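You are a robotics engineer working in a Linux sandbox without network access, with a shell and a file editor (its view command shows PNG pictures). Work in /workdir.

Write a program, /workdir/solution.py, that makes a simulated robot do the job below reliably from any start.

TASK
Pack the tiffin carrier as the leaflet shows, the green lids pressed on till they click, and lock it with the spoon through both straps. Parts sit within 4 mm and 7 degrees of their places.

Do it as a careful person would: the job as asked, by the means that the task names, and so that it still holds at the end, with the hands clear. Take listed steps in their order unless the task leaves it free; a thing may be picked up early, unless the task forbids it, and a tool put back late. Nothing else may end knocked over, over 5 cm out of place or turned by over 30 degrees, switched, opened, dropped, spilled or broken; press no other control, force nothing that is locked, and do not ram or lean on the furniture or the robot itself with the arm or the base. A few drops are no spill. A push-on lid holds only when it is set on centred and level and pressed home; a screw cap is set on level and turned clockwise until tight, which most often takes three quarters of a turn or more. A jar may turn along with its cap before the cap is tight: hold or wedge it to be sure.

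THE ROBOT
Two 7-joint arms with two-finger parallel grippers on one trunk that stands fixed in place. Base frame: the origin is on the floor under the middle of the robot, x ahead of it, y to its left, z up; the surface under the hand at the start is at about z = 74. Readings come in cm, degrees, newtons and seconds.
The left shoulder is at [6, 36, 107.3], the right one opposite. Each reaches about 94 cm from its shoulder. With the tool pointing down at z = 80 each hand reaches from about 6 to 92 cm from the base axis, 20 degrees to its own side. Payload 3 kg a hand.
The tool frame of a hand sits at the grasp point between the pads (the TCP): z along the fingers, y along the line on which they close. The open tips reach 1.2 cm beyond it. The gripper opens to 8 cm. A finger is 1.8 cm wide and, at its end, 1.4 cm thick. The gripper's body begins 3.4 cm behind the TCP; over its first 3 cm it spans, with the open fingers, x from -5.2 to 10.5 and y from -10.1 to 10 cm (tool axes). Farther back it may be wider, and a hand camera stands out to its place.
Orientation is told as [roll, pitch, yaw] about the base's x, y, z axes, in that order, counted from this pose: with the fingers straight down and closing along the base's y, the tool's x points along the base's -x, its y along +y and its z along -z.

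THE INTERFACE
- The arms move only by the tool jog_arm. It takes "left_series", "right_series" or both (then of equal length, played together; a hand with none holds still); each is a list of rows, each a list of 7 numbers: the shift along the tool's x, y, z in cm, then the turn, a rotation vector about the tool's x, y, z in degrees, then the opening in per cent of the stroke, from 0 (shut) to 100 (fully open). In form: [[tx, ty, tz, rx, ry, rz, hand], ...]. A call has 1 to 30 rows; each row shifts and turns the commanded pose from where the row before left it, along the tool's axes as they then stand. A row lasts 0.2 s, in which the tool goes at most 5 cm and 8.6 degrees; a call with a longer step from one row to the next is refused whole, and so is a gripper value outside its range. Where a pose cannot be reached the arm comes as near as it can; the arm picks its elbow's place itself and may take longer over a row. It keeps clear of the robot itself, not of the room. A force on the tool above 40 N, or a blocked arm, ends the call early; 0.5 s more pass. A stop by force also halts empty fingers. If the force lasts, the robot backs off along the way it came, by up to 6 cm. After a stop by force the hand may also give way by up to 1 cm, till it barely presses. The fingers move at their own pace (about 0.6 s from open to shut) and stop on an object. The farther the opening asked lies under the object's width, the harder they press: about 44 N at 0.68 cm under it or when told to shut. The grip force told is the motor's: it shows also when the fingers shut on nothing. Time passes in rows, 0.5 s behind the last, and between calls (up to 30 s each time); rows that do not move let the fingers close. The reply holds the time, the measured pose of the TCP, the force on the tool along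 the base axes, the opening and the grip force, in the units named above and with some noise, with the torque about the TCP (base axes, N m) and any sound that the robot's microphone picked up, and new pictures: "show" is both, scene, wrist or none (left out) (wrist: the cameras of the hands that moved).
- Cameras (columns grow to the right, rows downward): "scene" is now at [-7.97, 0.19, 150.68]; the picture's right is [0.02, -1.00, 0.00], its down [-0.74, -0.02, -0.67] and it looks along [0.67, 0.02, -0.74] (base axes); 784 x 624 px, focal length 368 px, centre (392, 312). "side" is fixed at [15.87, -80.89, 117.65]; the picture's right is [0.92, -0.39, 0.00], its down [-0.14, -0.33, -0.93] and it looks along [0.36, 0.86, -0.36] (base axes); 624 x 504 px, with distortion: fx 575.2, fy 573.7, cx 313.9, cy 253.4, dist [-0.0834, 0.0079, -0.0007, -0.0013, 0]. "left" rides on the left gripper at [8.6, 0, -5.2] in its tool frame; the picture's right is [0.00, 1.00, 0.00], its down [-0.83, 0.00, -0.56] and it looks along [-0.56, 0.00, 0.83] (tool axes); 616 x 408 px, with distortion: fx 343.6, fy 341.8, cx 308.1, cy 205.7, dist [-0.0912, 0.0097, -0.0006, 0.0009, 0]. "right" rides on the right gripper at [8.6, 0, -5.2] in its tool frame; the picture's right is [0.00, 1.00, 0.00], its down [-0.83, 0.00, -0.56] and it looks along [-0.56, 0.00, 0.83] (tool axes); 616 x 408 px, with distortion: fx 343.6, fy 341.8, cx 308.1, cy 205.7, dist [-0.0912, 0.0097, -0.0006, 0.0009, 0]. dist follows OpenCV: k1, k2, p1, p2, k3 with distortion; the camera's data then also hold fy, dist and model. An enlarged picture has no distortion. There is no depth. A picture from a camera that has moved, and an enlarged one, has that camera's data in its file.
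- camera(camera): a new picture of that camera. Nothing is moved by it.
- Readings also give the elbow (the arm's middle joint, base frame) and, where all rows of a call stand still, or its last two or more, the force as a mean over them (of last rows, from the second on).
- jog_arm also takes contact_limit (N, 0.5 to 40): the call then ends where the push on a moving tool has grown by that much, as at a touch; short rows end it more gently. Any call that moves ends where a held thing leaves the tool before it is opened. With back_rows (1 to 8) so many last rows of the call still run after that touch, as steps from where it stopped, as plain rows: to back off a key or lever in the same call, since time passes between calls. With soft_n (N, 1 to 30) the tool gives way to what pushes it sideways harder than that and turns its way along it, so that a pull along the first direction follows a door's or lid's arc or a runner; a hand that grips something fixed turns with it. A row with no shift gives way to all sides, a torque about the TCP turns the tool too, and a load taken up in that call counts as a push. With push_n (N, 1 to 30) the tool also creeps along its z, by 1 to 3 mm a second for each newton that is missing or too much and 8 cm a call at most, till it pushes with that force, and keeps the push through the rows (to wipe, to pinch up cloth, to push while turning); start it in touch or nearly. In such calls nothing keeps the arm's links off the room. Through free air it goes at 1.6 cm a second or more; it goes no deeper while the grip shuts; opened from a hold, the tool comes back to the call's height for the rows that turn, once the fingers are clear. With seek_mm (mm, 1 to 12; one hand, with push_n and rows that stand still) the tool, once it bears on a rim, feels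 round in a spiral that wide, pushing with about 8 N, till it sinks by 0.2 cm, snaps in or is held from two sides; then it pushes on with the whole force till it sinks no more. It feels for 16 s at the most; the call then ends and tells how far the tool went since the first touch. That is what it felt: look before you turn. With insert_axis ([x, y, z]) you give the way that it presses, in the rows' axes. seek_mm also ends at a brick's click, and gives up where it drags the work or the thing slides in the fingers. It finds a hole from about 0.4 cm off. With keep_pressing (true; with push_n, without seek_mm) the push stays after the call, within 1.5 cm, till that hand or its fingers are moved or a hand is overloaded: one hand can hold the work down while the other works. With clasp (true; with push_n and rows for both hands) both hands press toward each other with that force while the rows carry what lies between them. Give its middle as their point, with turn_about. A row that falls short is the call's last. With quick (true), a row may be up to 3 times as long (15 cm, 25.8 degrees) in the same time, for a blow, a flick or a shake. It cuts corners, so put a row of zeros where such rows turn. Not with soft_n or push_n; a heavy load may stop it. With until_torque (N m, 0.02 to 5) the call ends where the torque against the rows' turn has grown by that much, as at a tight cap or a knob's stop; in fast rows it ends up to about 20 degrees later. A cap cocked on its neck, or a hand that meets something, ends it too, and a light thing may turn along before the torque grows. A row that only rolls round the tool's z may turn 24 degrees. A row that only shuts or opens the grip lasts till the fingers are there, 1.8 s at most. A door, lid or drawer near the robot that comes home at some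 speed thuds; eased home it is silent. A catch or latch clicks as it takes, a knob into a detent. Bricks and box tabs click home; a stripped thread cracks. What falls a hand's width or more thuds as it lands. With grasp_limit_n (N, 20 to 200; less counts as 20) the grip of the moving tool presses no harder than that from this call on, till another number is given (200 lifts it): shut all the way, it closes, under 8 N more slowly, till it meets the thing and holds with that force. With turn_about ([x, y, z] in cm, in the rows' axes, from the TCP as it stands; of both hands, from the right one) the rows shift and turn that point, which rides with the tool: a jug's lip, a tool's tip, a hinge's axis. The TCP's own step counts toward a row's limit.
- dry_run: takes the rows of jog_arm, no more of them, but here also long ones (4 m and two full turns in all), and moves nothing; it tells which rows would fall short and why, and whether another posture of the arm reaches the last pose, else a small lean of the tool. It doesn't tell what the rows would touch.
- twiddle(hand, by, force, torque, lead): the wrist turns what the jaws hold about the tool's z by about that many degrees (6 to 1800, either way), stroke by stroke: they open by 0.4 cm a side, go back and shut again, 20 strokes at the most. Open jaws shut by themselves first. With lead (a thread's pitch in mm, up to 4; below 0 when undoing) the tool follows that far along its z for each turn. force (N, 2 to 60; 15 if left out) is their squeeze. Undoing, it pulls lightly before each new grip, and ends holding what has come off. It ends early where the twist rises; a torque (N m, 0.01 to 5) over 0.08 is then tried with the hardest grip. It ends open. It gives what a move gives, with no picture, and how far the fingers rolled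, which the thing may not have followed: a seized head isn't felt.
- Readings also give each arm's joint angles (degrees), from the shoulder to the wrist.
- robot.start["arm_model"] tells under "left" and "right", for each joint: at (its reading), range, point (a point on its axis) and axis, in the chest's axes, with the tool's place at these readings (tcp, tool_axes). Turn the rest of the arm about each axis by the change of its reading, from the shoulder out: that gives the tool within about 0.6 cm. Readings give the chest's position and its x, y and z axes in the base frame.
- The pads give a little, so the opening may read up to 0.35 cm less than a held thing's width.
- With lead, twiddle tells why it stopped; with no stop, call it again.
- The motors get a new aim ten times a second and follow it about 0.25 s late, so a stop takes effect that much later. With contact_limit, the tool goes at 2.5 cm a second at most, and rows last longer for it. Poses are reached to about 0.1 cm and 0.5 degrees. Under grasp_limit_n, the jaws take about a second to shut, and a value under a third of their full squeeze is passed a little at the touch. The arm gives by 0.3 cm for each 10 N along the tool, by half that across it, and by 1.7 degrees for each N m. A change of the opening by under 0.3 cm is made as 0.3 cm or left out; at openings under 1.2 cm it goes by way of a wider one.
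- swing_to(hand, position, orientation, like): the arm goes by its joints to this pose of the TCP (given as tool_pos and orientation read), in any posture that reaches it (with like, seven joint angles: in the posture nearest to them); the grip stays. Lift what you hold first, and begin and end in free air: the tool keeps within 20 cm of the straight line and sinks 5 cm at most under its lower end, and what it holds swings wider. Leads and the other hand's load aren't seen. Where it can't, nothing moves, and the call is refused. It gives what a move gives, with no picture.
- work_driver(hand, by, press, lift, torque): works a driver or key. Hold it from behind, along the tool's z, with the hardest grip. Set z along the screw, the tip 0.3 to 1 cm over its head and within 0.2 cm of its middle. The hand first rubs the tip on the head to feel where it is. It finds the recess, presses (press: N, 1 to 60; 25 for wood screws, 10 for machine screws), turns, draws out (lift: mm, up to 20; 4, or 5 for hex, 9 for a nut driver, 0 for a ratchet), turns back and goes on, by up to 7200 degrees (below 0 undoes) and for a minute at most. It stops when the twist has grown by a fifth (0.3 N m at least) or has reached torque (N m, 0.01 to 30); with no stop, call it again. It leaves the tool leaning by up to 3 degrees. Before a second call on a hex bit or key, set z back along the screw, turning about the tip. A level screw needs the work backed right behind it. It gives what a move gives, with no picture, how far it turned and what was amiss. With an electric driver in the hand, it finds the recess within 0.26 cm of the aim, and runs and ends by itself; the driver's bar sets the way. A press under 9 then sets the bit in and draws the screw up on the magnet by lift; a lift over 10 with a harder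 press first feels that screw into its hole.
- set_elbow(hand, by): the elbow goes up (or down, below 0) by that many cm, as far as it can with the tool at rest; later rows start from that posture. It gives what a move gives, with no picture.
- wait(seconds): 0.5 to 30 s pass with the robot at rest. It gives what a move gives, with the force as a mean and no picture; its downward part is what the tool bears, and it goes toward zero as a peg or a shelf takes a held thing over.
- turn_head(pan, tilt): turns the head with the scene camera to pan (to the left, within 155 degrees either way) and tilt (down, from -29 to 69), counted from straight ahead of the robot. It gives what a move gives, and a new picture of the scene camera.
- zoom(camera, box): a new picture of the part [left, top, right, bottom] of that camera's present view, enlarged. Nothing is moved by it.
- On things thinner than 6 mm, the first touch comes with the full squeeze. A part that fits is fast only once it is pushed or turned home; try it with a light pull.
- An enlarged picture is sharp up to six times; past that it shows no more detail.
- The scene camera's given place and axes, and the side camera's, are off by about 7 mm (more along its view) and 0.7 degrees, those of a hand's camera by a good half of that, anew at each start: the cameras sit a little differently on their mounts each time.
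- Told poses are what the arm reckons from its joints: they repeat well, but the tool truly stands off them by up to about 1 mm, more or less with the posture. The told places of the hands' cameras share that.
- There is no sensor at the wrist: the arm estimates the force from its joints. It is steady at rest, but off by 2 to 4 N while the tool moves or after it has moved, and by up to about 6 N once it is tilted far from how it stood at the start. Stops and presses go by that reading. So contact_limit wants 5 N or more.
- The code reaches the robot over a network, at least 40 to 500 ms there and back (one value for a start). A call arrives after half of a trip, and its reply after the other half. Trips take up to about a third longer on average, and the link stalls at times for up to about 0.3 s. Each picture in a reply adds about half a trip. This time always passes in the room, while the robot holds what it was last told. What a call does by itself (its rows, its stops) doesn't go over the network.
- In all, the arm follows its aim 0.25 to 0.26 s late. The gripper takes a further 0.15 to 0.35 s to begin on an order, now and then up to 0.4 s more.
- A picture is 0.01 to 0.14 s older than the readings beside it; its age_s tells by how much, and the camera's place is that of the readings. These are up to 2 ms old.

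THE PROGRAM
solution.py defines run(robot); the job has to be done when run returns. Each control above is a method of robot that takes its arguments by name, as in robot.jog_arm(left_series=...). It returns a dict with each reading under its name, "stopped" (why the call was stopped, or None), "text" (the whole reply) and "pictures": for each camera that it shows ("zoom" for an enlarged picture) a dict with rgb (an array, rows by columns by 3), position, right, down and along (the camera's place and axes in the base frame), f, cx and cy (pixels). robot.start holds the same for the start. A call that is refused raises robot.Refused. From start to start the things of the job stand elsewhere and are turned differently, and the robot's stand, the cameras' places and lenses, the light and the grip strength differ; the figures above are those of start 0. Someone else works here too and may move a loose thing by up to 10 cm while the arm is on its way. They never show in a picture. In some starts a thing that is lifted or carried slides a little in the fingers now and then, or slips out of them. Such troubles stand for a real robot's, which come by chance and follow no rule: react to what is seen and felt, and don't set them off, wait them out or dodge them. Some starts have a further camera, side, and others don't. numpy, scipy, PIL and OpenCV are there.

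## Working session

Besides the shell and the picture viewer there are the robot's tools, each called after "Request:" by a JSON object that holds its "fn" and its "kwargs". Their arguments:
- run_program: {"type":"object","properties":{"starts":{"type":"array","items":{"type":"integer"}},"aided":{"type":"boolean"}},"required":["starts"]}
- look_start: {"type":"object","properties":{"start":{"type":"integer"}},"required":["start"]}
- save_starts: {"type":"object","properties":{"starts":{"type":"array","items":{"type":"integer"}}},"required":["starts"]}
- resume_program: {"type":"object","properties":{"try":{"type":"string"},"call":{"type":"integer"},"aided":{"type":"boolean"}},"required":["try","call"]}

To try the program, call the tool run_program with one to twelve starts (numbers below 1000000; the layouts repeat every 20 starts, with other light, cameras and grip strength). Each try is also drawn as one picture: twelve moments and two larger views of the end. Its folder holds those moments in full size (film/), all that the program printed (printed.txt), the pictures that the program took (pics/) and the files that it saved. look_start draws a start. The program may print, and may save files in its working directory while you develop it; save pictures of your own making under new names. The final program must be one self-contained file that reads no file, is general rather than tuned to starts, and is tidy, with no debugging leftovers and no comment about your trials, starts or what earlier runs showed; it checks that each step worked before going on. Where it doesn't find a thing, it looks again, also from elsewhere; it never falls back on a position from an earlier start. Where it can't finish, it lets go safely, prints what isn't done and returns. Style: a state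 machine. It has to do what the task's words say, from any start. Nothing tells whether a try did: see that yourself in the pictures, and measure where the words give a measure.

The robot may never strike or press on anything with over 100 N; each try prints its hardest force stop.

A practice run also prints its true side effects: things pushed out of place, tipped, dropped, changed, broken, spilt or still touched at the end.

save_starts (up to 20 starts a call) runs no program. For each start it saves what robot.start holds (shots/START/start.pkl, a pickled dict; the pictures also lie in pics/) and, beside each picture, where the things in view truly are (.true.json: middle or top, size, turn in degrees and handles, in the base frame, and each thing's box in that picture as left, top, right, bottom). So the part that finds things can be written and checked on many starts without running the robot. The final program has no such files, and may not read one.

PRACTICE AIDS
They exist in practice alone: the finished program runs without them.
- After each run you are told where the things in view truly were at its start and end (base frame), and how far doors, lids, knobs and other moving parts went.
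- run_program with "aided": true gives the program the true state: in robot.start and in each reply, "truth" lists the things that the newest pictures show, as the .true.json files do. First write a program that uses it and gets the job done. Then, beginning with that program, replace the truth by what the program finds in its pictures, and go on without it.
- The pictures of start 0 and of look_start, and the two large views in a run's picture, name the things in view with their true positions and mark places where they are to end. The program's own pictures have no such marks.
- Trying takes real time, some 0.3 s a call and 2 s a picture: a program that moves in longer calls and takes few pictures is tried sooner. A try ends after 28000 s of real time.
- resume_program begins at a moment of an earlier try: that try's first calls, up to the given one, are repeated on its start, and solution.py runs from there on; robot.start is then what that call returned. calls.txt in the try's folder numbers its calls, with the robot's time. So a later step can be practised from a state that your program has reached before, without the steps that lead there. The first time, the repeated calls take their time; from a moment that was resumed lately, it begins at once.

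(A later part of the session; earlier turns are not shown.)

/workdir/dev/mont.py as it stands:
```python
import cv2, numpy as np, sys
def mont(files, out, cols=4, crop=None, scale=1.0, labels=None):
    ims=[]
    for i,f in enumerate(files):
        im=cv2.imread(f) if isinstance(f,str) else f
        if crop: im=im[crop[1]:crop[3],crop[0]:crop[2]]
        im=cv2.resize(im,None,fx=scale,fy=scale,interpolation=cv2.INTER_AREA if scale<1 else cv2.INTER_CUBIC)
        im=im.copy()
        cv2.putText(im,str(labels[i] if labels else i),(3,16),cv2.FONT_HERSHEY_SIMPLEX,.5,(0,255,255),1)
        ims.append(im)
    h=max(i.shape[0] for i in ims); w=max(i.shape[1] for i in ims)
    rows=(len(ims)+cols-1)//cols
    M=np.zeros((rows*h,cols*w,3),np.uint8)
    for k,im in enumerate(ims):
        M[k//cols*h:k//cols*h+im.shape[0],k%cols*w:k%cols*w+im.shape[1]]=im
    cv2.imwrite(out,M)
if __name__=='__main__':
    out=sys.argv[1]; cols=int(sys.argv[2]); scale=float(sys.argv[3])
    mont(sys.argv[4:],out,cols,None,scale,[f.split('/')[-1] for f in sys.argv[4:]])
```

```bash
cd /workdir && cat dev/show.py dev/vis.py dev/ed.py; for s in 1; do echo == $s; grep -n "green lid" runs/020_start$s/log.txt | head -3; tail -n 75 runs/020_start$s/log.txt | cut -c1-190; done
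```

```text
# usage: show.py run scale pic[:thing] ...  -> /tmp/show.png, draws recorded fits on the pictures
import sys; sys.path.insert(0,'/workdir/dev')
from vis import *
run='/workdir/runs/'+sys.argv[1]; scale=float(sys.argv[2]); R=fits(run); ims=[]
for a in sys.argv[3:]:
    name,_,which=a.partition(':')
    recs=[(r,i) for r in R for i,v in enumerate(r['views']) if v[0]==name and which in r['thing'][0]]
    if not recs or which=='raw':
        im=cv2.imread(picfile(run,name)); ims.append(cv2.resize(im,None,fx=scale,fy=scale,interpolation=cv2.INTER_CUBIC)); continue
    r,i=recs[-1]; v=views_of(run,r)[i]; things=[unpack(q['thing']) for q,_ in recs]
    others=[unpack(o) for o in r['others'] if not any(o[0]==t.name and np.linalg.norm(o[1][:3,3]-t.pose[:3,3])<2 for t in things)]
    v.hiders=[h for h in v.hiders if not any(h.name==t.name and np.linalg.norm(h.pose[:3,3]-t.pose[:3,3])<2 for t in things)]
    ims.append(draw(v,things,scale,others,crop=40 if which else None))
for k,im in enumerate(ims): cv2.imwrite('/tmp/s%d.png'%k,im)
H=max(i.shape[0] for i in ims); W=max(i.shape[1] for i in ims); cols=min(len(ims),max(1,1500//W)); rows=-(-len(ims)//cols)
M=np.zeros((H*rows,W*cols,3),np.uint8)
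for k,im in enumerate(ims): M[k//cols*H:k//cols*H+im.shape[0],k%cols*W:k%cols*W+im.shape[1]]=im
cv2.imwrite('/tmp/show.png',M); print(M.shape)
import pickle,glob,time,sys
import numpy as np, cv2
G={}
for f in sorted(glob.glob('/workdir/src/p*.py')): exec(compile(open(f).read(),f,'exec'),G)
globals().update({k:v for k,v in G.items() if not k.startswith('__')})
NAMES={'tin tray':'tin tray','lunch tray':'lunch tray','tiffin leaflet':'leaflet','tiffin carrier frame':'frame','rice tin':'rice tin','small inner plate':'inner plate','empty tiffin tin':'empty tin','tiffin lid':'tiffin lid','tiffin handle':'handle','long locking spoon':'spoon','chutney pot':'chutney pot','small white idli':'idli','green pot lid':'green lid'}
def true_things(TT):
    out=[]
    for t in TT or []:
        if t['name'] not in NAMES: continue
        n=NAMES[t['name']]; z=t['foot_top_z'][0]
        p=upright((*t['centre'][:2],z),t['yaw'])
        if n=='spoon': p=p@shift(7.6,0,0)@turn(z=180)
        th=Thing(n,p); th.tilt=t['tilt']; out.append(th)
    return out
def draw(view,things,scale=1,others=(),crop=None):
    im=np.uint8(np.clip(view.rgb*200,0,255))[:,:,::-1].copy()
    im=cv2.resize(im,None,fx=scale,fy=scale,interpolation=cv2.INTER_CUBIC); allp=[]
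    for t in things:
        m=Match(view,t,[o for o in [*things,*others] if o is not t],3)
        if not m.count: continue
        px=view.project(m.points)[0]; w=m.pull(np.zeros(m.count),1.2)[1]; allp.append(px)
        for p,k in zip(px,w):
            cv2.circle(im,tuple(np.int32(((p+.5)*scale-.5)*16)),14 if scale<2 else 20,(255,80,0) if k>.5 else (0,0,255),-1,cv2.LINE_AA,4)
        cv2.putText(im,'%.2f'%m.quality,tuple(np.int32(px.mean(0)*scale)),0,.5,(0,255,255),1)
    if crop and allp:
        p=np.vstack(allp)*scale; a=np.maximum(p.min(0)-crop,0).astype(int); b=(p.max(0)+crop).astype(int); im=im[a[1]:b[1],a[0]:b[0]]
    return im
sys.path.insert(0,'/workdir/dev')
from mont import mont
def shots(run): return pickle.load(open(run+'/shots.pkl','rb'))
RUNS=sorted(f[:-10] for f in glob.glob('/workdir/runs/01[23]_*/shots.pkl'))
import json,re,os
from PIL import Image
def picfile(run,name):
    fs=[f for f in sorted(glob.glob(run+'/pics/*.png'),key=lambda f:int(os.path.basename(f).split('_')[0])) if not os.path.basename(f).startswith('000_')]
    return fs[int(re.search(r'\d+',name).group())-1]
def load_pic(f):
    p=json.load(open(f[:-4]+'.json')); p['rgb']=np.array(Image.open(f).convert('RGB')); return p
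def unpack(t):
    n,p,parts=t
    sh=Stack([unpack(q) for q in parts]) if parts else {'finger':FINGER,'palm':PALM}.get(n)
    return Thing(n,p.copy(),sh)
def fits(run):
    out=[];f=open(run+'/fits.pkl','rb')
    while True:
        try: out.append(pickle.load(f))
        except Exception: return out
def views_of(run,rec): return [View(load_pic(picfile(run,n)),m,[unpack(h) for h in hs]) for n,m,hs in rec['views']]
def sub(f,a,b,n=1):
    s=open(f).read(); assert s.count(a)>=1,(f,a); open(f,'w').write(s.replace(a,b) if n==0 else s.replace(a,b,n))
def between(f,a,b,new):
    s=open(f).read(); i=s.index(a); j=s.index(b,i) if b else len(s); open(f,'w').write(s[:i]+new+s[j:])
P0,P1,P2,P3,P4,P5,P6=['/workdir/src/'+n+'.py' for n in 'p0_base p1_shapes p2_vision p3_arm p4_world p5_plan p6_job'.split()]
W='/workdir/dev/wrap.py'
== 1
8:   find p2S green lid [52.8,-21.0] err[-0.3,-1.28,0.0] [52.9,-31.6] err[-0.47,-1.37,0.0] [0.76,0.74,0.74,0.73]
23:   find p14S green lid [53.1,-19.6] err[0.0,0.08,-0.0] [53.4,-30.1] err[-0.02,0.09,-0.0] [0.75,0.74,0.74,0.73]
59:   loc p22r green lid L0.69 q0.69 n49 d [0.07,-0.07,-0.0] 0.0 err[0.04,0.02,-0.0] 
   feel 0.02 miss 0.06 F [0.7, 0.1, -2.2]
   loc p49r carrier L0.56 q0.56 n826 d [-0.05,-0.02,-0.05] 0.2 err[-0.06,-0.05,-0.06] yaw0.2 
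   feel -0.04 miss 0.07 F [-0.7, -1.5, -0.6]
#246 t=463 cpu=52 RELEASE green lid
   grip 5.0 4.96 0.0 F [-0.8, -1.2, -0.9]
#249 t=469 cpu=52 INSPECT green lid
   loc p50r carrier L0.66 q0.66 n896 d [0.01,-0.11,-0.0] -0.6 err[0.01,-0.04,-0.02] yaw-0.6 
   free ['p50r'] green lid L0.69 d [0.14,-0.01,0.08] [0.2,0.7,0.0] err[0.02,0.02,0.05]
#252 t=473 cpu=53 PRESS green lid
   feel 0.00 miss 0.07 F [-0.2, 0.0, -1.8]
     #261 jog_arm stopped in row 11 (right hand): the force on the tool changed by as much as was asked; the [] F [0.3, -0.2, 1.5] [58.17, -2.51, 84.24]
     #263 jog_arm  ['heard: snap'] F [-2.7, -2.9, 32.1] [58.35, -2.4, 84.06]
#265 t=502 cpu=53 INSPECT green lid
   loc p51r carrier L0.66 q0.66 n908 d [-0.01,0.02,0.0] -0.1 err[-0.0,-0.02,-0.02] yaw-0.7 
   free ['p51r'] green lid L0.67 d [0.18,-0.0,0.04] [0.4,-1.2,-0.0] err[0.06,0.02,0.21]
#268 t=505 cpu=54 CHOOSE green lid
   plan right take 0.4 put 4.6 [53.1,-19.7,74.4] yaw 105 place [-2.44,0.09,7.8] 0
#268 t=505 cpu=54 APPROACH green lid
   loc p52r green lid L0.68 q0.71 n53 d [-0.08,0.07,-0.0] -0.0 err[-0.05,0.1,-0.0] 
   loc p52r carrier L0.62 q0.62 n944 d [0.03,-0.06,0.01] -0.3 err[0.03,-0.08,-0.01] yaw-1.1 
   loc p52r handle L0.48 q0.87 n173 d [-0.02,-0.03,0.0] -0.1 err[-0.02,0.06,-0.0] yaw-0.2 
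   loc p53r green lid L0.79 q0.79 n109 d [0.06,-0.07,-0.0] 0.0 err[0.01,0.03,-0.01] 
#274 t=515 cpu=55 GRASP green lid
   feel -0.04 miss 0.08 F [0.7, -1.0, -0.7]
   grip 4.3 4.53 17.7 F [0.9, -0.9, -0.6]
#280 t=526 cpu=55 LIFT green lid
#281 t=528 cpu=55 CARRY green lid
   free ['p54r'] green lid L0.65 d [0.0,0.08,0.03] [0.0,3.0,0.0] err[-0.02,0.06,-0.0]
   loc p54r carrier L0.67 q0.67 n1115 d [0.04,0.05,-0.02] 1.3 err[0.06,-0.02,-0.03] yaw0.3 
#284 t=534 cpu=56 ALIGN green lid
   free ['p55r'] green lid L0.69 d [0.0,0.03,-0.13] [0.0,0.7,-0.0] err[-0.0,0.1,-0.06]
   loc p55r carrier L0.58 q0.58 n958 d [-0.05,0.01,0.0] -1.9 err[0.01,-0.02,-0.02] yaw-1.6 
#293 t=547 cpu=57 LOWER green lid
   feel -0.04 miss 0.07 F [-0.8, -0.5, 0.1]
   loc p56r carrier L0.55 q0.55 n880 d [0.02,0.01,-0.06] -0.0 err[0.03,-0.01,-0.08] yaw-1.7 
   feel -0.03 miss 0.04 F [0.1, 0.0, -0.6]
#298 t=558 cpu=58 RELEASE green lid
   grip 5.0 5.03 0.0 F [-0.4, 0.3, -0.2]
#301 t=564 cpu=58 INSPECT green lid
   loc p57r carrier L0.67 q0.67 n806 d [-0.01,-0.0,0.01] 2.2 err[0.0,-0.03,-0.01] yaw0.6 
   free ['p57r'] green lid L0.59 d [-0.04,-0.03,0.3] [0.5,-1.2,0.0] err[0.03,0.06,0.29]
#304 t=567 cpu=58 PRESS green lid
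   feel -0.01 miss 0.05 F [1.0, -0.3, 1.0]
     #313 jog_arm stopped in row 10 (right hand): the force on the tool changed by as much as was asked; the ['heard: snap'] F [-0.7, -1.9, 0.9] [52.22, -2.76, 84.25]
#315 t=591 cpu=59 INSPECT green lid
   loc p58r carrier L0.61 q0.61 n878 d [-0.02,0.04,-0.01] -0.7 err[-0.03,0.01,-0.02] yaw-0.1 
   free ['p58r'] green lid L0.56 d [0.18,-0.13,-0.42] [0.1,0.5,-0.0] err[0.14,0.04,-0.44]
#318 t=595 cpu=59 CHOOSE green lid
#318 t=595 cpu=60 SURVEY green lid
   find p59s leaflet [81.8,-6.5]  [0.61,0.61,0.61,0.34]
   find p59s lunch tray [49.7,-30.5]  [0.81,0.81,0.8,0.58]
   find p59s tin tray [50.6,22.6]  [0.71,0.71,0.71,0.29]
   find p60S tiffin lid [58.4,30.9] err[0.09,-0.15,-0.0] [0.88,0.06,0.04,0.04]
   find p60S green lid [0.27,0.24,0.23,0.18]
   find p60S empty tin [42.9,30.8] err[0.25,0.01,-0.0] yaw-0.2 [0.66,0.22,0.2,0.15]
   find p60S carrier [55.1,-2.6] err[0.0,0.04,-0.02] yaw-0.7 [0.59,0.59,0.59,0.59]
   find p60S handle [60.8,-23.9] err[0.03,0.02,0.0] yaw-0.1 [0.78,0.61,0.19,0.19]
   find p60S spoon [38.4,-38.3] err[0.1,0.02,-0.0] yaw-0.1 [0.81,0.79,0.41,0.3]
   find p60S idli [46.9,-34.6] err[0.05,0.08,-0.0] [46.8,-42.1] err[0.03,0.07,-0.0] [0.77,0.77,0.76,0.46]
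#323 t=599 cpu=67 CHOOSE green lid
#323 t=599 cpu=67 SEARCH green lid
   find p63r green lid [0.08,0.06,0.0,0.0]
   find p64r green lid [0.0,0.0]
   find p66S green lid [0.23,0.0,0.0,0.0]
   find p69r green lid []
   find p70r green lid []
   find p71r green lid [0.0]
   find p72r green lid [0.0,0.0]
   find p73l green lid [0.13,0.08,0.0]
   find p74l green lid [0.28,0.19,0.0,0.0]
   find p75l green lid [0.0]
   find p76l green lid []
   find p77l green lid []
   find p78l green lid []
#376 t=677 cpu=69 GIVE_UP green lid
```

```bash
cd /workdir && grep -hE "SLIDE|REFUSED|swing|travel miss" runs/020_start*/log.txt | cut -c1-200 | head -60
```

```text
     #101 SLIDE inner plate align [-0.0,0.0,0.2,0.0,4.0] w 1.65 z 95
   swing True [55.0,-13.0,103.0] [24.0,2.0,0.0,123.0,2.0,56.0,-99.0] [3.0,2.0,22.0,123.0,1.0,56.0,-98.0] dt 2
   swing True [50.0,-15.0,103.0] [29.0,-2.0,0.0,126.0,-11.0,66.0,-43.0] [15.0,-2.0,14.0,126.0,-10.0,65.0,-43.0] dt 1
     REFUSED swing_to it found no way there; nothing moved
   swing False [24.0,-34.0,103.0] [76.0,43.0,-0.0,60.0,-2.0,86.0,-193.0] [-46.0,-33.0,1.0,149.0,1.0,64.0,-46.0] dt 0
   travel miss 14.37 [24.0,-34.0,103.0] [42.0,15.0,31.0,105.0,-5.0,69.0,-155.0]
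     REFUSED swing_to it found no way there; nothing moved
   swing False [24.0,-34.0,103.0] [76.0,43.0,-0.0,60.0,-2.0,86.0,-193.0] [42.0,15.0,31.0,105.0,-5.0,69.0,-155.0] dt 0
   travel miss 23.90 [24.0,-34.0,84.0] [42.0,15.0,31.0,105.0,-5.0,69.0,-155.0]
     #173 SLIDE chutney pot lower [0.0,0.2,-0.0,5.0,1.0] w 3.92 z 86
   swing True [54.0,-11.0,103.0] [28.0,0.0,0.0,125.0,1.0,53.0,-23.0] [0.0,0.0,28.0,125.0,1.0,53.0,-23.0] dt 2
     #345 SLIDE green lid carry [-2.0,-0.1,7.7,0.0,0.0] w 4.3 z 103
     #346 SLIDE green lid carry [1.5,-2.4,0.5,0.0,78.1] w 4.3 z 103
     #348 SLIDE green lid set_aside [5.5,14.4,1.4,0.0,-13.3] w 4.3 z 103
     #349 SLIDE green lid set_aside [5.4,0.1,-20.4,0.0,0.0] w 4.3 z 82
     #350 SLIDE green lid set_aside [1.2,-0.1,-4.8,0.0,0.0] w 4.3 z 77
     #351 SLIDE green lid set_aside [0.3,0.0,-0.9,0.0,-0.1] w 4.3 z 76
   swing True [55.0,-19.0,103.0] [16.0,-3.0,-0.0,130.0,17.0,50.0,96.0] [29.0,-4.0,-12.0,130.0,16.0,50.0,96.0] dt 3
     #91 SLIDE inner plate carry [-0.0,-0.1,0.5,0.0,-6.0] w 1.62 z 103
     #126 SLIDE empty tin carry [-0.0,0.0,0.4,0.0,-4.0] w 0.29 z 103
     #197 SLIDE chutney pot carry [-0.1,-0.0,0.6,5.0,1.1] w 3.89 z 103
   swing True [57.0,-46.0,103.0] [-7.0,-3.0,0.0,129.0,-21.0,53.0,-84.0] [5.0,-3.0,-12.0,129.0,-22.0,54.0,-84.0] dt 3
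     #440 SLIDE idli carry [-0.0,0.0,0.4,1.0,0.0] w 4.32 z 103
     #568 SLIDE spoon align [-0.2,-0.1,-0.5,-4.0,-0.6] w 2.84 z 92
     #634 SLIDE spoon align [0.0,-0.1,-0.2,-1.0,-1.1] w 2.84 z 103
     #647 SLIDE spoon give_up [-0.3,0.1,-0.6,-4.0,0.5] w 2.84 z 77
     #648 SLIDE spoon give_up [-0.2,-0.0,-0.4,-1.0,0.5] w 2.84 z 77
     #62 SLIDE rice tin align [-0.0,0.0,0.2,0.0,-4.5] w 0.32 z 103
     #580 SLIDE idli carry [-0.0,0.0,0.3,1.0,-0.8] w 4.03 z 103
```

```bash
cd /workdir && python3 dev/show.py 020_start1 4 p58r:green p57r:green p51r:green p50r:green
```

```text
(331, 1284, 3)
```

```bash
cd /workdir && for s in 6; do echo == $s; awk '/APPROACH green lid/{f=1} f' runs/020_start$s/log.txt | grep -v "^   find p[0-9]*[rl] green" | cut -c1-170 | head -130; done
```

```text
== 6
#219 t=428 cpu=42 APPROACH green lid
   loc p45r green lid L0.65 q0.65 n46 d [0.06,0.07,-0.0] -0.0 err[0.02,0.04,-0.0] 
   loc p45r green lid L0.55 q0.55 n49 d [0.09,0.04,0.0] 0.0 err[0.04,0.01,-0.0] 
   loc p45r carrier L0.71 q0.71 n944 d [0.0,-0.04,-0.02] -0.5 err[-0.02,-0.06,-0.03] yaw-0.5 
   loc p45r handle L0.80 q0.80 n193 d [0.0,0.08,-0.0] 0.0 err[0.0,-0.02,-0.0] yaw-0.1 
   loc p45r idli L0.73 q0.73 n39 d [0.02,0.01,-0.0] -0.0 err[-0.01,0.02,-0.0] 
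   loc p46r green lid L0.80 q0.80 n107 d [-0.01,0.01,-0.0] 0.0 err[0.01,0.05,-0.01] 
#225 t=441 cpu=43 GRASP green lid
   feel -0.02 miss 0.08 F [1.0, -1.2, 0.9]
   grip 4.3 4.56 17.3 F [1.0, -1.1, 1.0]
#231 t=452 cpu=43 LIFT green lid
#232 t=454 cpu=43 CARRY green lid
   free ['p47r'] green lid L0.60 d [0.0,-0.09,0.05] [-0.1,2.9,0.0] err[0.1,0.05,0.07] TILT1
   loc p47r carrier L0.70 q0.70 n1144 d [-0.08,0.01,0.01] 0.2 err[-0.09,-0.08,-0.03] yaw-0.3 
#236 t=467 cpu=44 ALIGN green lid
   free ['p48r'] green lid L0.62 d [0.0,0.04,-0.01] [0.1,3.1,-0.0] err[0.06,0.01,0.0]
   loc p48r carrier L0.59 q0.59 n871 d [0.03,0.04,-0.01] 0.4 err[-0.08,-0.03,-0.03] yaw0.1 
#242 t=476 cpu=44 LOWER green lid
   feel -0.02 miss 0.03 F [2.2, -0.6, 0.5]
   loc p49r carrier L0.56 q0.56 n870 d [-0.01,0.0,-0.04] 0.2 err[-0.09,-0.03,-0.08] yaw0.3 
   feel 0.01 miss 0.10 F [2.4, -0.9, -0.4]
#247 t=488 cpu=45 RELEASE green lid
   grip 5.0 4.97 0.1 F [2.5, -0.6, -0.4]
#250 t=495 cpu=45 INSPECT green lid
   loc p50r carrier L0.66 q0.66 n935 d [0.01,-0.04,0.01] -0.6 err[-0.06,-0.06,-0.02] yaw-0.6 
   free ['p50r'] green lid L0.67 d [-0.02,0.03,0.04] [-0.4,0.2,0.0] err[-0.01,0.01,0.01]
#253 t=498 cpu=46 PRESS green lid
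   feel -0.00 miss 0.05 F [0.7, -1.1, 0.9]
     #260 jog_arm  ['heard: snap'] F [-0.6, -2.9, 20.4] [56.71, -10.0, 84.1]
#262 t=522 cpu=46 INSPECT green lid
   loc p51r carrier L0.64 q0.64 n939 d [-0.01,-0.05,-0.01] 0.0 err[-0.05,-0.12,-0.03] yaw-0.6 
   free ['p51r'] green lid L0.66 d [0.02,-0.01,-0.07] [-0.5,-0.1,0.0] err[0.04,-0.12,0.09]
#265 t=526 cpu=47 CHOOSE green lid
   plan right take 2.9 put 4.5 [48.1,-24.7,74.4] yaw -45 place [-2.56,0.04,7.8] 0
#265 t=526 cpu=47 APPROACH green lid
   loc p52r green lid L0.65 q0.65 n51 d [-0.02,-0.11,-0.0] -0.0 err[0.02,-0.09,-0.0] 
   loc p52r carrier L0.63 q0.63 n974 d [-0.01,0.01,0.01] 0.4 err[-0.07,-0.11,-0.02] yaw-0.2 
   loc p52r handle L0.79 q0.80 n159 d [0.02,-0.03,0.0] -0.1 err[-0.03,-0.04,-0.0] yaw-0.2 
   loc p53r green lid L0.75 q0.75 n107 d [-0.03,0.1,-0.01] 0.0 err[-0.01,0.0,-0.01] 
#271 t=541 cpu=49 GRASP green lid
   feel 0.00 miss 0.05 F [1.7, -0.1, -0.9]
   grip 4.3 4.56 16.9 F [1.7, 0.0, -0.9]
#277 t=552 cpu=49 LIFT green lid
#278 t=554 cpu=49 CARRY green lid
   free ['p54r'] green lid L0.72 d [0.0,0.06,-0.05] [-0.0,1.2,0.0] err[-0.06,-0.02,-0.07]
   loc p54r carrier L0.67 q0.67 n1053 d [0.07,0.04,-0.01] 0.1 err[-0.02,-0.05,-0.03] yaw-0.0 
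#281 t=560 cpu=49 ALIGN green lid
   free ['p55r'] green lid L0.62 d [0.0,-0.02,0.04] [-0.0,2.2,-0.0] err[-0.07,-0.05,-0.04]
   loc p55r carrier L0.61 q0.61 n881 d [-0.02,0.01,0.0] -0.3 err[-0.04,-0.05,-0.02] yaw-0.3 
#289 t=572 cpu=50 LOWER green lid
   feel 0.04 miss 0.07 F [1.7, -1.9, 0.4]
   loc p56r carrier L0.59 q0.59 n889 d [0.01,0.04,-0.02] -0.2 err[-0.04,-0.01,-0.04] yaw-0.5 
   feel -0.06 miss 0.07 F [2.6, -1.9, 0.0]
#294 t=583 cpu=51 RELEASE green lid
   grip 5.0 4.97 0.1 F [2.7, -1.4, 0.2]
#297 t=590 cpu=51 INSPECT green lid
   loc p57r carrier L0.61 q0.61 n904 d [-0.01,0.02,-0.0] -0.0 err[-0.05,-0.03,-0.03] yaw-0.3 
   free ['p57r'] green lid L0.63 d [0.1,-0.18,-0.43] [-1.6,-0.1,0.0] err[0.19,-0.08,-0.45]
#300 t=594 cpu=52 PRESS green lid
   feel -0.04 miss 0.06 F [1.9, -0.2, 0.9]
     #309 jog_arm stopped in row 9 (right hand): the force on the tool changed by as much as was asked; the  ['heard: snap'] F [1.8, -1.1, 0.3] [50.91, -11.55, 84.28]
#311 t=618 cpu=52 INSPECT green lid
   loc p58r carrier L0.61 q0.61 n904 d [-0.02,0.0,-0.0] -0.0 err[-0.07,-0.04,-0.03] yaw-0.3 
   free ['p58r'] green lid L0.57 d [-0.22,0.14,0.83] [0.7,-0.5,-0.0] err[-0.23,0.11,0.81]
#314 t=622 cpu=53 CHOOSE green lid
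   plan right take 6.7 put 4.5 [51.1,-11.5,82.6] yaw 20 place [-2.56,0.04,7.8] 0
#314 t=622 cpu=53 APPROACH green lid
   loc p59r green lid L0.54 q0.55 n66 d [0.01,0.03,-0.0] -0.0 err[-0.24,0.14,0.81] 
#317 t=626 cpu=53 GRASP green lid
   feel 0.02 miss 0.12 F [2.7, -1.7, 0.1]
   grip 4.3 4.32 0.4 F [2.5, -2.2, 0.1]
   grip 4.8 4.81 0.1 F [2.1, -1.4, -0.7]
   grip 4.25 4.22 0.1 F [2.3, -1.8, -0.2]
   grip 4.8 4.82 0.1 F [2.1, -1.5, -0.5]
   grip 4.2 4.22 0.2 F [2.3, -1.7, -0.5]
   grip 4.8 4.82 0.1 F [2.0, -1.2, -0.5]
   grip 4.14 4.13 0.1 F [2.3, -1.7, -0.4]
   grip 4.8 4.84 0.1 F [2.0, -1.5, -0.5]
   grip 4.06 4.03 0.3 F [2.6, -2.0, 1.3]
   grip 4.8 4.84 0.1 F [1.8, -1.8, -0.4]
   grip 3.9499999999999997 3.94 0.6 F [2.1, -1.8, 0.3]
   grip 5.0 5.04 0.1 F [2.0, -1.2, 0.1]
#334 t=662 cpu=53 CHOOSE green lid
   plan right take 6.6 put 4.5 [51.1,-11.5,82.6] yaw 20 place [-2.56,0.04,7.8] 0
#334 t=662 cpu=54 APPROACH green lid
   loc p60r green lid L0.50 q0.50 n64 d [-0.13,0.22,-0.0] -0.0 err[-0.23,0.11,0.8] 
#336 t=664 cpu=54 GRASP green lid
     #341 jog_arm stopped in row 3 (right hand): the force on the tool changed by as much as was asked; the  [] F [2.6, -1.5, -0.5] [51.6, -11.15, 85.0]
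   feel 0.12 miss 0.13 F [3.8, -0.2, 3.3]
   grip 4.3 4.34 1.4 F [2.8, -0.5, 2.9]
#343 t=680 cpu=54 LIFT green lid
#344 t=684 cpu=54 CARRY green lid
     #345 SLIDE green lid carry [-2.0,-0.1,7.7,0.0,0.0] w 4.3 z 103
     #346 SLIDE green lid carry [1.5,-2.4,0.5,0.0,78.1] w 4.3 z 103
   free ['p61r'] green lid L0.03 d [-0.0,-0.07,-0.12] [0.0,-1.4,-0.0] err[0.48,3.29,19.59]
#347 t=688 cpu=54 SET_ASIDE green lid
     #348 SLIDE green lid set_aside [5.5,14.4,1.4,0.0,-13.3] w 4.3 z 103
     #349 SLIDE green lid set_aside [5.4,0.1,-20.4,0.0,0.0] w 4.3 z 82
     #350 SLIDE green lid set_aside [1.2,-0.1,-4.8,0.0,0.0] w 4.3 z 77
     #351 SLIDE green lid set_aside [0.3,0.0,-0.9,0.0,-0.1] w 4.3 z 76
   feel 0.01 miss 0.06 F [1.1, 0.5, 1.4]
   grip 6.0 6.01 0.1 F [1.2, 0.6, 1.4]
#353 t=706 cpu=54 CHOOSE green lid
   plan right take 2.9 put 4.5 [48.1,-24.7,74.4] yaw -45 place [-2.56,0.04,7.8] 0
#353 t=706 cpu=55 APPROACH green lid
   loc p62r green lid L0.02 q0.06 n52 d [-3.72,-0.55,0.01] 0.0 err[-6.03,-11.06,-7.4] NOT FOUND
   loc p62r carrier L0.49 q0.49 n965 d [-0.08,0.09,0.03] -0.3 err[-0.07,-0.08,0.01] yaw-0.6 
   loc p62r handle L0.78 q0.80 n160 d [-0.03,0.02,-0.0] 0.0 err[-0.01,-0.01,-0.0] yaw-0.2 
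   loc p63r green lid L0.04 q0.11 n110 d [-1.62,1.45,0.01] 0.0 err[-3.13,-11.13,-7.4] NOT FOUND
#358 t=712 cpu=56 CHOOSE green lid
#358 t=712 cpu=56 SEARCH green lid
   find p67S green lid [0.0,0.0,0.0,0.0]
#412 t=788 cpu=58 GIVE_UP green lid
```

View /tmp/show.png

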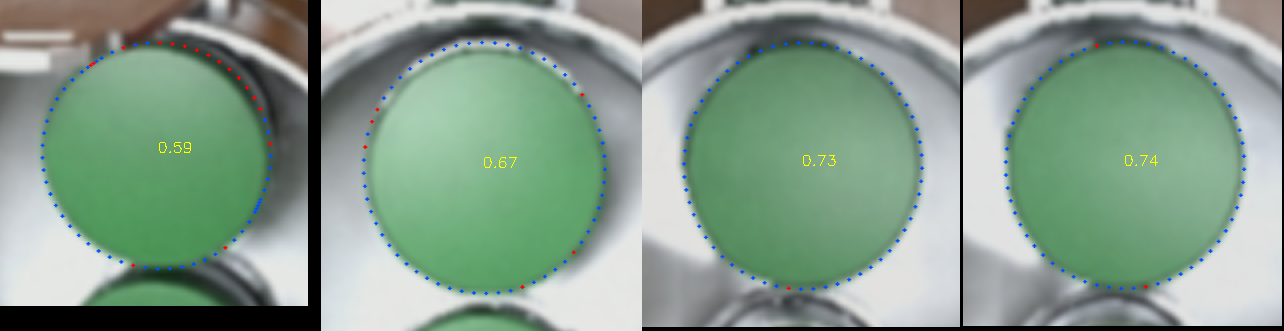

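```bash
cd /workdir && for s in 4; do echo == $s; awk '/APPROACH green lid/{f=1} f' runs/020_start$s/log.txt | grep -v "^   find p[0-9]*[rl] green" | cut -c1-170 | head -120; done
```

```text
== 4
#217 t=403 cpu=45 APPROACH green lid
   loc p45r green lid L0.69 q0.70 n52 d [-0.03,0.05,-0.0] 0.0 err[0.01,0.16,-0.0] 
   loc p45r green lid L0.75 q0.76 n47 d [-0.01,-0.0,0.0] -0.0 err[0.13,0.18,-0.0] 
   loc p45r carrier L0.62 q0.62 n912 d [0.2,0.13,0.03] 0.0 err[0.18,0.01,0.0] yaw-0.6 
   loc p45r handle L0.50 q0.85 n155 d [0.0,0.13,0.0] 0.1 err[0.1,0.13,-0.0] yaw-0.8 
   loc p45r idli L0.75 q0.75 n42 d [0.19,0.22,0.0] 0.0 err[0.05,0.2,0.0] 
   loc p46r green lid L0.74 q0.74 n107 d [0.04,-0.04,-0.01] -0.0 err[0.05,0.12,-0.01] 
#223 t=415 cpu=46 GRASP green lid
   feel -0.01 miss 0.06 F [0.9, 1.2, 1.4]
   grip 4.3 4.56 17.5 F [0.7, 1.4, 1.1]
#227 t=423 cpu=46 LIFT green lid
#228 t=425 cpu=46 CARRY green lid
   free ['p47r'] green lid L0.69 d [0.0,0.02,-0.04] [0.0,2.9,-0.0] err[0.0,0.03,-0.03]
   loc p47r carrier L0.65 q0.65 n1175 d [-0.13,-0.16,-0.03] -0.2 err[0.03,0.15,-0.03] yaw-0.8 
#231 t=430 cpu=47 ALIGN green lid
   free ['p48r'] green lid L0.63 d [0.0,-0.01,-0.02] [-0.1,3.2,0.0] err[0.02,0.04,-0.04]
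   loc p48r carrier L0.61 q0.61 n918 d [-0.02,0.04,-0.01] 0.1 err[0.08,0.17,-0.04] yaw-0.8 
#237 t=439 cpu=48 LOWER green lid
   feel 0.02 miss 0.06 F [0.6, 0.6, 0.7]
   loc p49r carrier L0.57 q0.57 n938 d [-0.02,-0.02,-0.06] -0.0 err[0.06,0.18,-0.1] yaw-0.8 
   feel 0.02 miss 0.07 F [0.0, 2.7, 1.1]
#242 t=449 cpu=49 RELEASE green lid
   grip 5.0 4.96 0.0 F [-0.1, 2.6, 1.3]
#245 t=456 cpu=49 INSPECT green lid
   loc p50r carrier L0.64 q0.64 n945 d [-0.02,0.02,0.02] 0.3 err[0.1,0.19,-0.02] yaw-0.4 
   free ['p50r'] green lid L0.59 d [-0.32,-0.24,0.85] [-1.3,-1.4,0.0] err[0.24,-0.09,0.83]
#248 t=460 cpu=50 CHOOSE green lid
   plan right take 7.3 put 5.5 [67.6,-1.9,82.6] yaw 87 place [2.35,-0.03,7.8] 180
#248 t=460 cpu=50 APPROACH green lid
   loc p51r green lid L0.64 q0.66 n68 d [0.1,0.5,0.01] -0.0 err[-0.25,0.03,0.83] 
#251 t=464 cpu=50 GRASP green lid
   feel 0.08 miss 0.11 F [-0.3, 2.5, 0.1]
   grip 4.3 4.24 0.0 F [-0.3, 2.3, 0.3]
   grip 4.8 4.76 0.1 F [-0.4, 2.2, 0.2]
   grip 4.25 4.24 0.1 F [-0.3, 2.3, 0.1]
   grip 4.8 4.76 0.0 F [-0.3, 2.2, 0.1]
   grip 4.2 4.16 0.4 F [-0.3, 2.4, 0.6]
   grip 4.8 4.76 0.0 F [-0.3, 2.3, 0.0]
   grip 4.14 4.16 0.7 F [-0.2, 2.3, 0.2]
   grip 4.8 4.76 0.1 F [-0.3, 2.4, 0.1]
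   grip 4.06 4.08 0.4 F [-0.3, 2.4, 0.7]
   grip 4.8 4.76 0.0 F [-0.4, 2.3, 0.1]
   grip 3.9499999999999997 3.96 0.2 F [-0.4, 2.5, 0.3]
   grip 5.0 4.96 0.1 F [0.6, 2.4, 0.2]
#269 t=499 cpu=50 CHOOSE green lid
   plan right take 6.7 put 5.5 [67.2,-1.8,82.6] yaw 87 place [2.35,-0.03,7.8] 180
#269 t=499 cpu=51 APPROACH green lid
   loc p52r green lid L0.65 q0.66 n68 d [0.05,0.16,-0.0] -0.0 err[-0.31,-0.0,0.82] 
#271 t=501 cpu=51 GRASP green lid
   feel 0.02 miss 0.07 F [0.4, 0.9, 2.4]
   grip 4.3 4.28 1.0 F [2.0, 1.1, 3.7]
   grip 4.8 4.8 0.0 F [0.4, 0.4, 0.8]
   grip 4.25 4.32 0.6 F [0.5, 1.8, 2.1]
   grip 4.8 4.8 0.0 F [-0.3, 1.5, 1.0]
   grip 4.2 4.2 0.1 F [0.3, 1.4, 2.0]
     #282 jog_arm  ['heard: snap'] F [0.0, 1.9, 1.4] [67.03, -0.98, 84.16]
   grip 4.8 4.8 0.0 F [0.0, 1.9, 1.4]
   grip 4.14 4.12 0.2 F [0.4, 1.3, 4.1]
   grip 4.8 4.8 0.1 F [0.7, 0.9, 1.8]
   grip 4.06 4.04 0.4 F [0.6, 1.4, 3.0]
   grip 4.8 4.84 0.1 F [0.5, 2.3, -0.2]
   grip 3.9499999999999997 3.92 0.1 F [0.8, 3.1, 2.0]
   grip 5.0 5.04 0.0 F [1.1, 1.7, 0.4]
#289 t=536 cpu=51 CHOOSE green lid
   plan right take 5.2 put 5.5 [67.0,-1.7,82.6] yaw 72 place [2.35,-0.03,7.8] 180
#289 t=536 cpu=52 APPROACH green lid
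   loc p53r green lid L0.64 q0.64 n51 d [-0.42,0.18,0.01] 0.0 err[-0.22,-0.11,0.82] 
#291 t=538 cpu=52 GRASP green lid
     #296 jog_arm stopped in row 4 (right hand): the force on the tool changed by as much as was asked; the  [] F [1.0, 1.3, 4.0] [66.9, -1.49, 85.26]
     #297 jog_arm stopped in row 4 (right hand): the force on the tool changed by as much as was asked; the  [] F [0.3, 1.1, 2.8] [66.93, -1.5, 85.25]
   feel 1.04 miss 1.04 F [0.3, 1.1, 2.8]
#298 t=555 cpu=52 CHOOSE green lid
   plan right take 8.0 put 5.5 [66.8,-2.1,82.6] yaw 72 place [2.35,-0.03,7.8] 180
#298 t=555 cpu=52 APPROACH green lid
   loc p54r green lid L0.40 q0.42 n60 d [0.42,-0.26,-0.02] -0.0 err[-0.03,0.29,0.82] 
#300 t=557 cpu=52 GRASP green lid
     #303 jog_arm stopped in row 4 (right hand): the force on the tool changed by as much as was asked; the  [] F [-0.3, 2.2, 2.4] [67.28, -1.1, 85.24]
   feel -0.09 miss 0.15 F [0.6, -0.1, 0.7]
   grip 4.3 4.36 0.4 F [0.9, 0.4, 2.8]
   grip 4.8 4.76 0.3 F [0.4, 0.1, 1.8]
   grip 4.25 4.24 0.2 F [0.1, 0.3, 2.2]
   grip 4.8 4.76 0.2 F [-0.1, 1.2, 2.2]
   grip 4.2 4.2 0.4 F [0.5, 0.6, 2.1]
   grip 4.8 4.8 0.2 F [0.5, 0.6, 1.1]
   grip 4.14 4.16 1.7 F [0.9, 0.2, 3.0]
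   grip 5.0 4.96 0.3 F [-0.2, 0.3, 0.3]
#313 t=587 cpu=52 CHOOSE green lid
   plan right take 6.3 put 5.5 [67.1,-1.7,82.6] yaw 72 place [2.35,-0.03,7.8] 180
#313 t=587 cpu=53 APPROACH green lid
   loc p55r green lid L0.59 q0.59 n50 d [-0.45,0.26,0.01] -0.0 err[-0.22,-0.14,0.82] 
#315 t=588 cpu=53 GRASP green lid
     #320 jog_arm stopped in row 4 (right hand): the force on the tool changed by as much as was asked; the  [] F [1.7, 1.4, 1.8] [66.94, -1.5, 85.24]
     #321 jog_arm stopped in row 4 (right hand): the force on the tool changed by as much as was asked; the  [] F [-0.6, 0.2, 3.6] [66.93, -1.52, 85.27]
   feel 1.07 miss 1.07 F [-0.6, 0.2, 3.6]
#322 t=606 cpu=53 CHOOSE green lid
   plan right take 8.6 put 5.5 [66.8,-2.1,82.6] yaw 72 place [2.35,-0.03,7.8] 180
#322 t=606 cpu=53 APPROACH green lid
   loc p56r green lid L0.58 q0.63 n60 d [0.31,-0.19,-0.01] -0.0 err[-0.11,0.06,0.81] 
#324 t=608 cpu=54 GRASP green lid
     #328 jog_arm stopped in row 30 (right hand): the force on the tool changed by as much as was asked; the [] F [-0.2, 0.2, 2.8] [67.17, -1.31, 85.26]
     #329 jog_arm stopped in row 4 (right hand): the force on the tool changed by as much as was asked; the  [] F [-0.9, 0.8, 3.9] [67.22, -1.3, 85.21]
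   feel 1.01 miss 1.01 F [-0.9, 0.8, 3.9]
#330 t=624 cpu=54 CHOOSE green lid
   plan right take 7.0 put 5.5 [67.0,-1.8,82.6] yaw 72 place [2.35,-0.03,7.8] 180
#330 t=624 cpu=54 APPROACH green lid
   loc p57r green lid L0.62 q0.63 n67 d [0.01,0.24,0.0] -0.0 err[-0.35,0.08,0.81] 
#332 t=625 cpu=54 GRASP green lid
   feel 0.08 miss 0.10 F [0.4, 0.8, 3.2]
   grip 4.3 4.32 0.9 F [2.0, 0.4, 3.6]
   grip 4.8 4.8 0.3 F [0.6, 1.3, 2.8]
   grip 4.25 4.24 0.5 F [2.2, 0.2, 0.7]
   grip 4.8 4.84 0.1 F [0.7, 0.9, 0.5]
   grip 4.2 4.28 0.3 F [1.2, 1.6, -0.5]
   grip 4.8 4.76 0.1 F [0.5, 0.8, -1.3]
   grip 4.14 4.2 0.4 F [0.0, 0.6, 1.2]
   grip 4.8 4.8 0.0 F [0.0, 1.9, -0.6]
   grip 4.06 4.08 0.2 F [1.0, 1.1, 1.4]
   grip 4.8 4.8 0.0 F [-0.5, 2.1, -0.8]
   grip 3.9499999999999997 4.0 0.3 F [1.5, 1.6, 2.2]
   grip 5.0 5.0 0.1 F [0.2, 1.5, -0.3]
```

```bash
cd /workdir && for s in 5; do echo == $s; head -30 runs/020_start$s/log.txt | cut -c1-150 | tail -16; awk '/CHOOSE green lid/{f=1} f' runs/020_start$s/log.txt | grep -v "^   find p[0-9]*[rl] green" | cut -c1-170 | head -50; done
```

```text
== 5
#6 t=5 cpu=14 CALIBRATE rice tin
#38 t=71 cpu=16 SURVEY rice tin
   find p13s leaflet [77.6,-24.5]  [0.66,0.65,0.65,0.33]
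   find p13s lunch tray [50.1,-40.5] err[0.35,0.18,0.0] yaw-0.4 [0.61,0.42,0.38,0.32]
   find p13s tin tray [49.6,12.2]  [0.61,0.61,0.35,0.22]
   find p14S rice tin [42.1,4.1] err[0.1,-0.03,0.0] yaw-0.3 [0.75,0.74,0.74,0.74]
   find p14S tiffin lid [59.3,22.6] err[-0.08,-0.07,0.0] [0.9,0.89,0.08,0.04]
   find p14S chutney pot [45.4,-29.7] err[0.1,-0.01,0.0] [45.4,-37.3] err[0.1,-0.05,0.0] [0.72,0.71,0.71,0.7]
   find p14S green lid [54.9,-39.1] err[0.1,-0.05,0.0] [53.2,-29.7] err[0.09,-0.04,-0.0] [0.74,0.73,0.71,0.7]
   find p14S empty tin [42.0,20.5] err[0.05,-0.02,0.0] yaw0.0 [57.6,4.1] err[-0.04,-0.01,0.0] yaw0.2 [0.69,0.68,0.63,0.62]
   find p14S carrier [46.9,-14.8] err[0.1,0.05,0.01] yaw-0.1 [0.7,0.68,0.68,0.17]
   find p14S inner plate [59.1,-49.6] err[0.12,-0.07,0.0] [0.86,0.84,0.55,0.54]
   find p14S handle [0.26,0.18,0.16,0.15]
   find p14S spoon [38.5,-48.6] err[0.2,-0.23,-0.0] yaw0.1 [0.82,0.24,0.21,0.21]
   find p14S idli [47.0,-44.8] err[0.2,-0.14,-0.0] [47.0,-52.4] err[0.21,-0.16,-0.0] [0.74,0.72,0.7,0.21]
#44 t=76 cpu=27 CHOOSE rice tin
#221 t=422 cpu=49 CHOOSE green lid
   plan right take 0.0 put 4.7 [55.0,-39.0,74.4] yaw -45 place [-2.42,0.07,7.8] 0
#221 t=422 cpu=50 APPROACH green lid
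   loc p47r green lid L0.76 q0.76 n54 d [0.03,-0.19,0.0] 0.0 err[0.18,-0.17,-0.0] 
   loc p47r green lid L0.74 q0.74 n54 d [0.04,-0.16,-0.0] -0.0 err[0.2,-0.19,-0.0] 
   loc p47r idli L0.76 q0.76 n45 d [0.04,-0.09,-0.0] -0.0 err[0.2,-0.15,-0.0] 
   loc p48r green lid L0.76 q0.76 n115 d [-0.07,0.1,-0.01] 0.0 err[0.11,-0.07,-0.01] 
#227 t=432 cpu=50 GRASP green lid
     #231 jog_arm stopped in row 5 (right hand): the force on the tool changed by as much as was asked; the  [] F [0.8, -1.1, 2.8] [55.46, -39.49, 77.24]
     #232 jog_arm stopped in row 4 (right hand): the force on the tool changed by as much as was asked; the  [] F [0.7, -0.5, 1.8] [55.48, -39.47, 77.21]
   feel 1.26 miss 1.26 F [0.7, -0.5, 1.8]
#233 t=444 cpu=50 CHOOSE green lid
   plan right take 0.0 put 4.7 [54.9,-39.1,74.4] yaw -45 place [-2.42,0.07,7.8] 0
#233 t=444 cpu=51 APPROACH green lid
   loc p49r green lid L0.77 q0.77 n54 d [0.07,-0.09,0.01] 0.0 err[0.18,-0.16,-0.0] 
   loc p49r green lid L0.74 q0.74 n54 d [-0.01,0.01,-0.0] -0.0 err[0.19,-0.17,-0.0] 
   loc p49r idli L0.77 q0.77 n45 d [-0.01,0.02,0.0] -0.0 err[0.19,-0.13,-0.0] 
   loc p50r green lid L0.76 q0.76 n115 d [-0.07,0.07,-0.01] -0.0 err[0.11,-0.09,-0.01] 
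#238 t=450 cpu=52 GRASP green lid
     #240 jog_arm stopped in row 5 (right hand): the force on the tool changed by as much as was asked; the  [] F [2.5, -1.6, 0.7] [55.46, -39.57, 77.23]
     #241 jog_arm stopped in row 4 (right hand): the force on the tool changed by as much as was asked; the  [] F [2.3, -1.5, 1.6] [55.52, -39.56, 77.19]
   feel 1.24 miss 1.24 F [2.3, -1.5, 1.6]
#242 t=460 cpu=52 CHOOSE green lid
   plan right take 0.0 put 4.7 [54.9,-39.1,74.4] yaw -45 place [-2.42,0.07,7.8] 0
#242 t=460 cpu=53 APPROACH green lid
   loc p51r green lid L0.76 q0.76 n54 d [0.07,-0.07,0.01] 0.0 err[0.19,-0.16,-0.0] 
   loc p51r green lid L0.73 q0.73 n54 d [0.0,0.02,-0.0] -0.0 err[0.19,-0.16,-0.0] 
   loc p51r idli L0.76 q0.76 n45 d [0.0,0.0,0.0] -0.0 err[0.19,-0.13,-0.0] 
   loc p52r green lid L0.75 q0.75 n114 d [-0.08,0.06,-0.01] 0.0 err[0.1,-0.1,-0.01] 
#247 t=466 cpu=53 GRASP green lid
     #250 jog_arm stopped in row 5 (right hand): the force on the tool changed by as much as was asked; the  [] F [2.2, -1.1, 0.6] [55.42, -39.55, 77.24]
     #251 jog_arm stopped in row 3 (right hand): the force on the tool changed by as much as was asked; the  [] F [0.8, -0.7, 1.4] [55.41, -39.55, 77.2]
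   feel 1.25 miss 1.25 F [0.8, -0.7, 1.4]
#252 t=477 cpu=53 CHOOSE green lid
   plan right take 0.0 put 4.7 [54.9,-39.1,74.4] yaw -45 place [-2.42,0.07,7.8] 0
#252 t=477 cpu=55 APPROACH green lid
   loc p53r green lid L0.76 q0.76 n54 d [0.08,-0.08,0.01] 0.0 err[0.18,-0.18,-0.0] 
   loc p53r green lid L0.74 q0.74 n54 d [-0.0,-0.02,0.0] -0.0 err[0.19,-0.18,-0.0] 
   loc p53r idli L0.76 q0.76 n45 d [-0.01,-0.02,-0.0] 0.0 err[0.19,-0.15,-0.0] 
   loc p54r green lid L0.78 q0.78 n115 d [-0.08,0.09,-0.01] -0.0 err[0.1,-0.09,-0.01] 
#257 t=483 cpu=55 GRASP green lid
     #259 jog_arm stopped in row 5 (right hand): the force on the tool changed by as much as was asked; the  [] F [0.0, -1.2, 1.5] [55.34, -39.54, 77.26]
     #260 jog_arm stopped in row 3 (right hand): the force on the tool changed by as much as was asked; the  [] F [-0.4, -1.5, 1.6] [55.42, -39.54, 77.25]
   feel 1.30 miss 1.30 F [-0.4, -1.5, 1.6]
#261 t=492 cpu=55 CHOOSE green lid
   plan right take 0.0 put 4.7 [54.9,-39.1,74.4] yaw -45 place [-2.42,0.07,7.8] 0
#261 t=492 cpu=56 APPROACH green lid
   loc p55r green lid L0.76 q0.76 n54 d [0.06,-0.11,0.01] 0.0 err[0.16,-0.2,-0.0] 
   loc p55r green lid L0.75 q0.75 n54 d [-0.02,-0.02,0.0] -0.0 err[0.17,-0.19,-0.0] 
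   loc p55r idli L0.76 q0.76 n45 d [-0.01,-0.02,-0.0] 0.0 err[0.18,-0.17,-0.0] 
```

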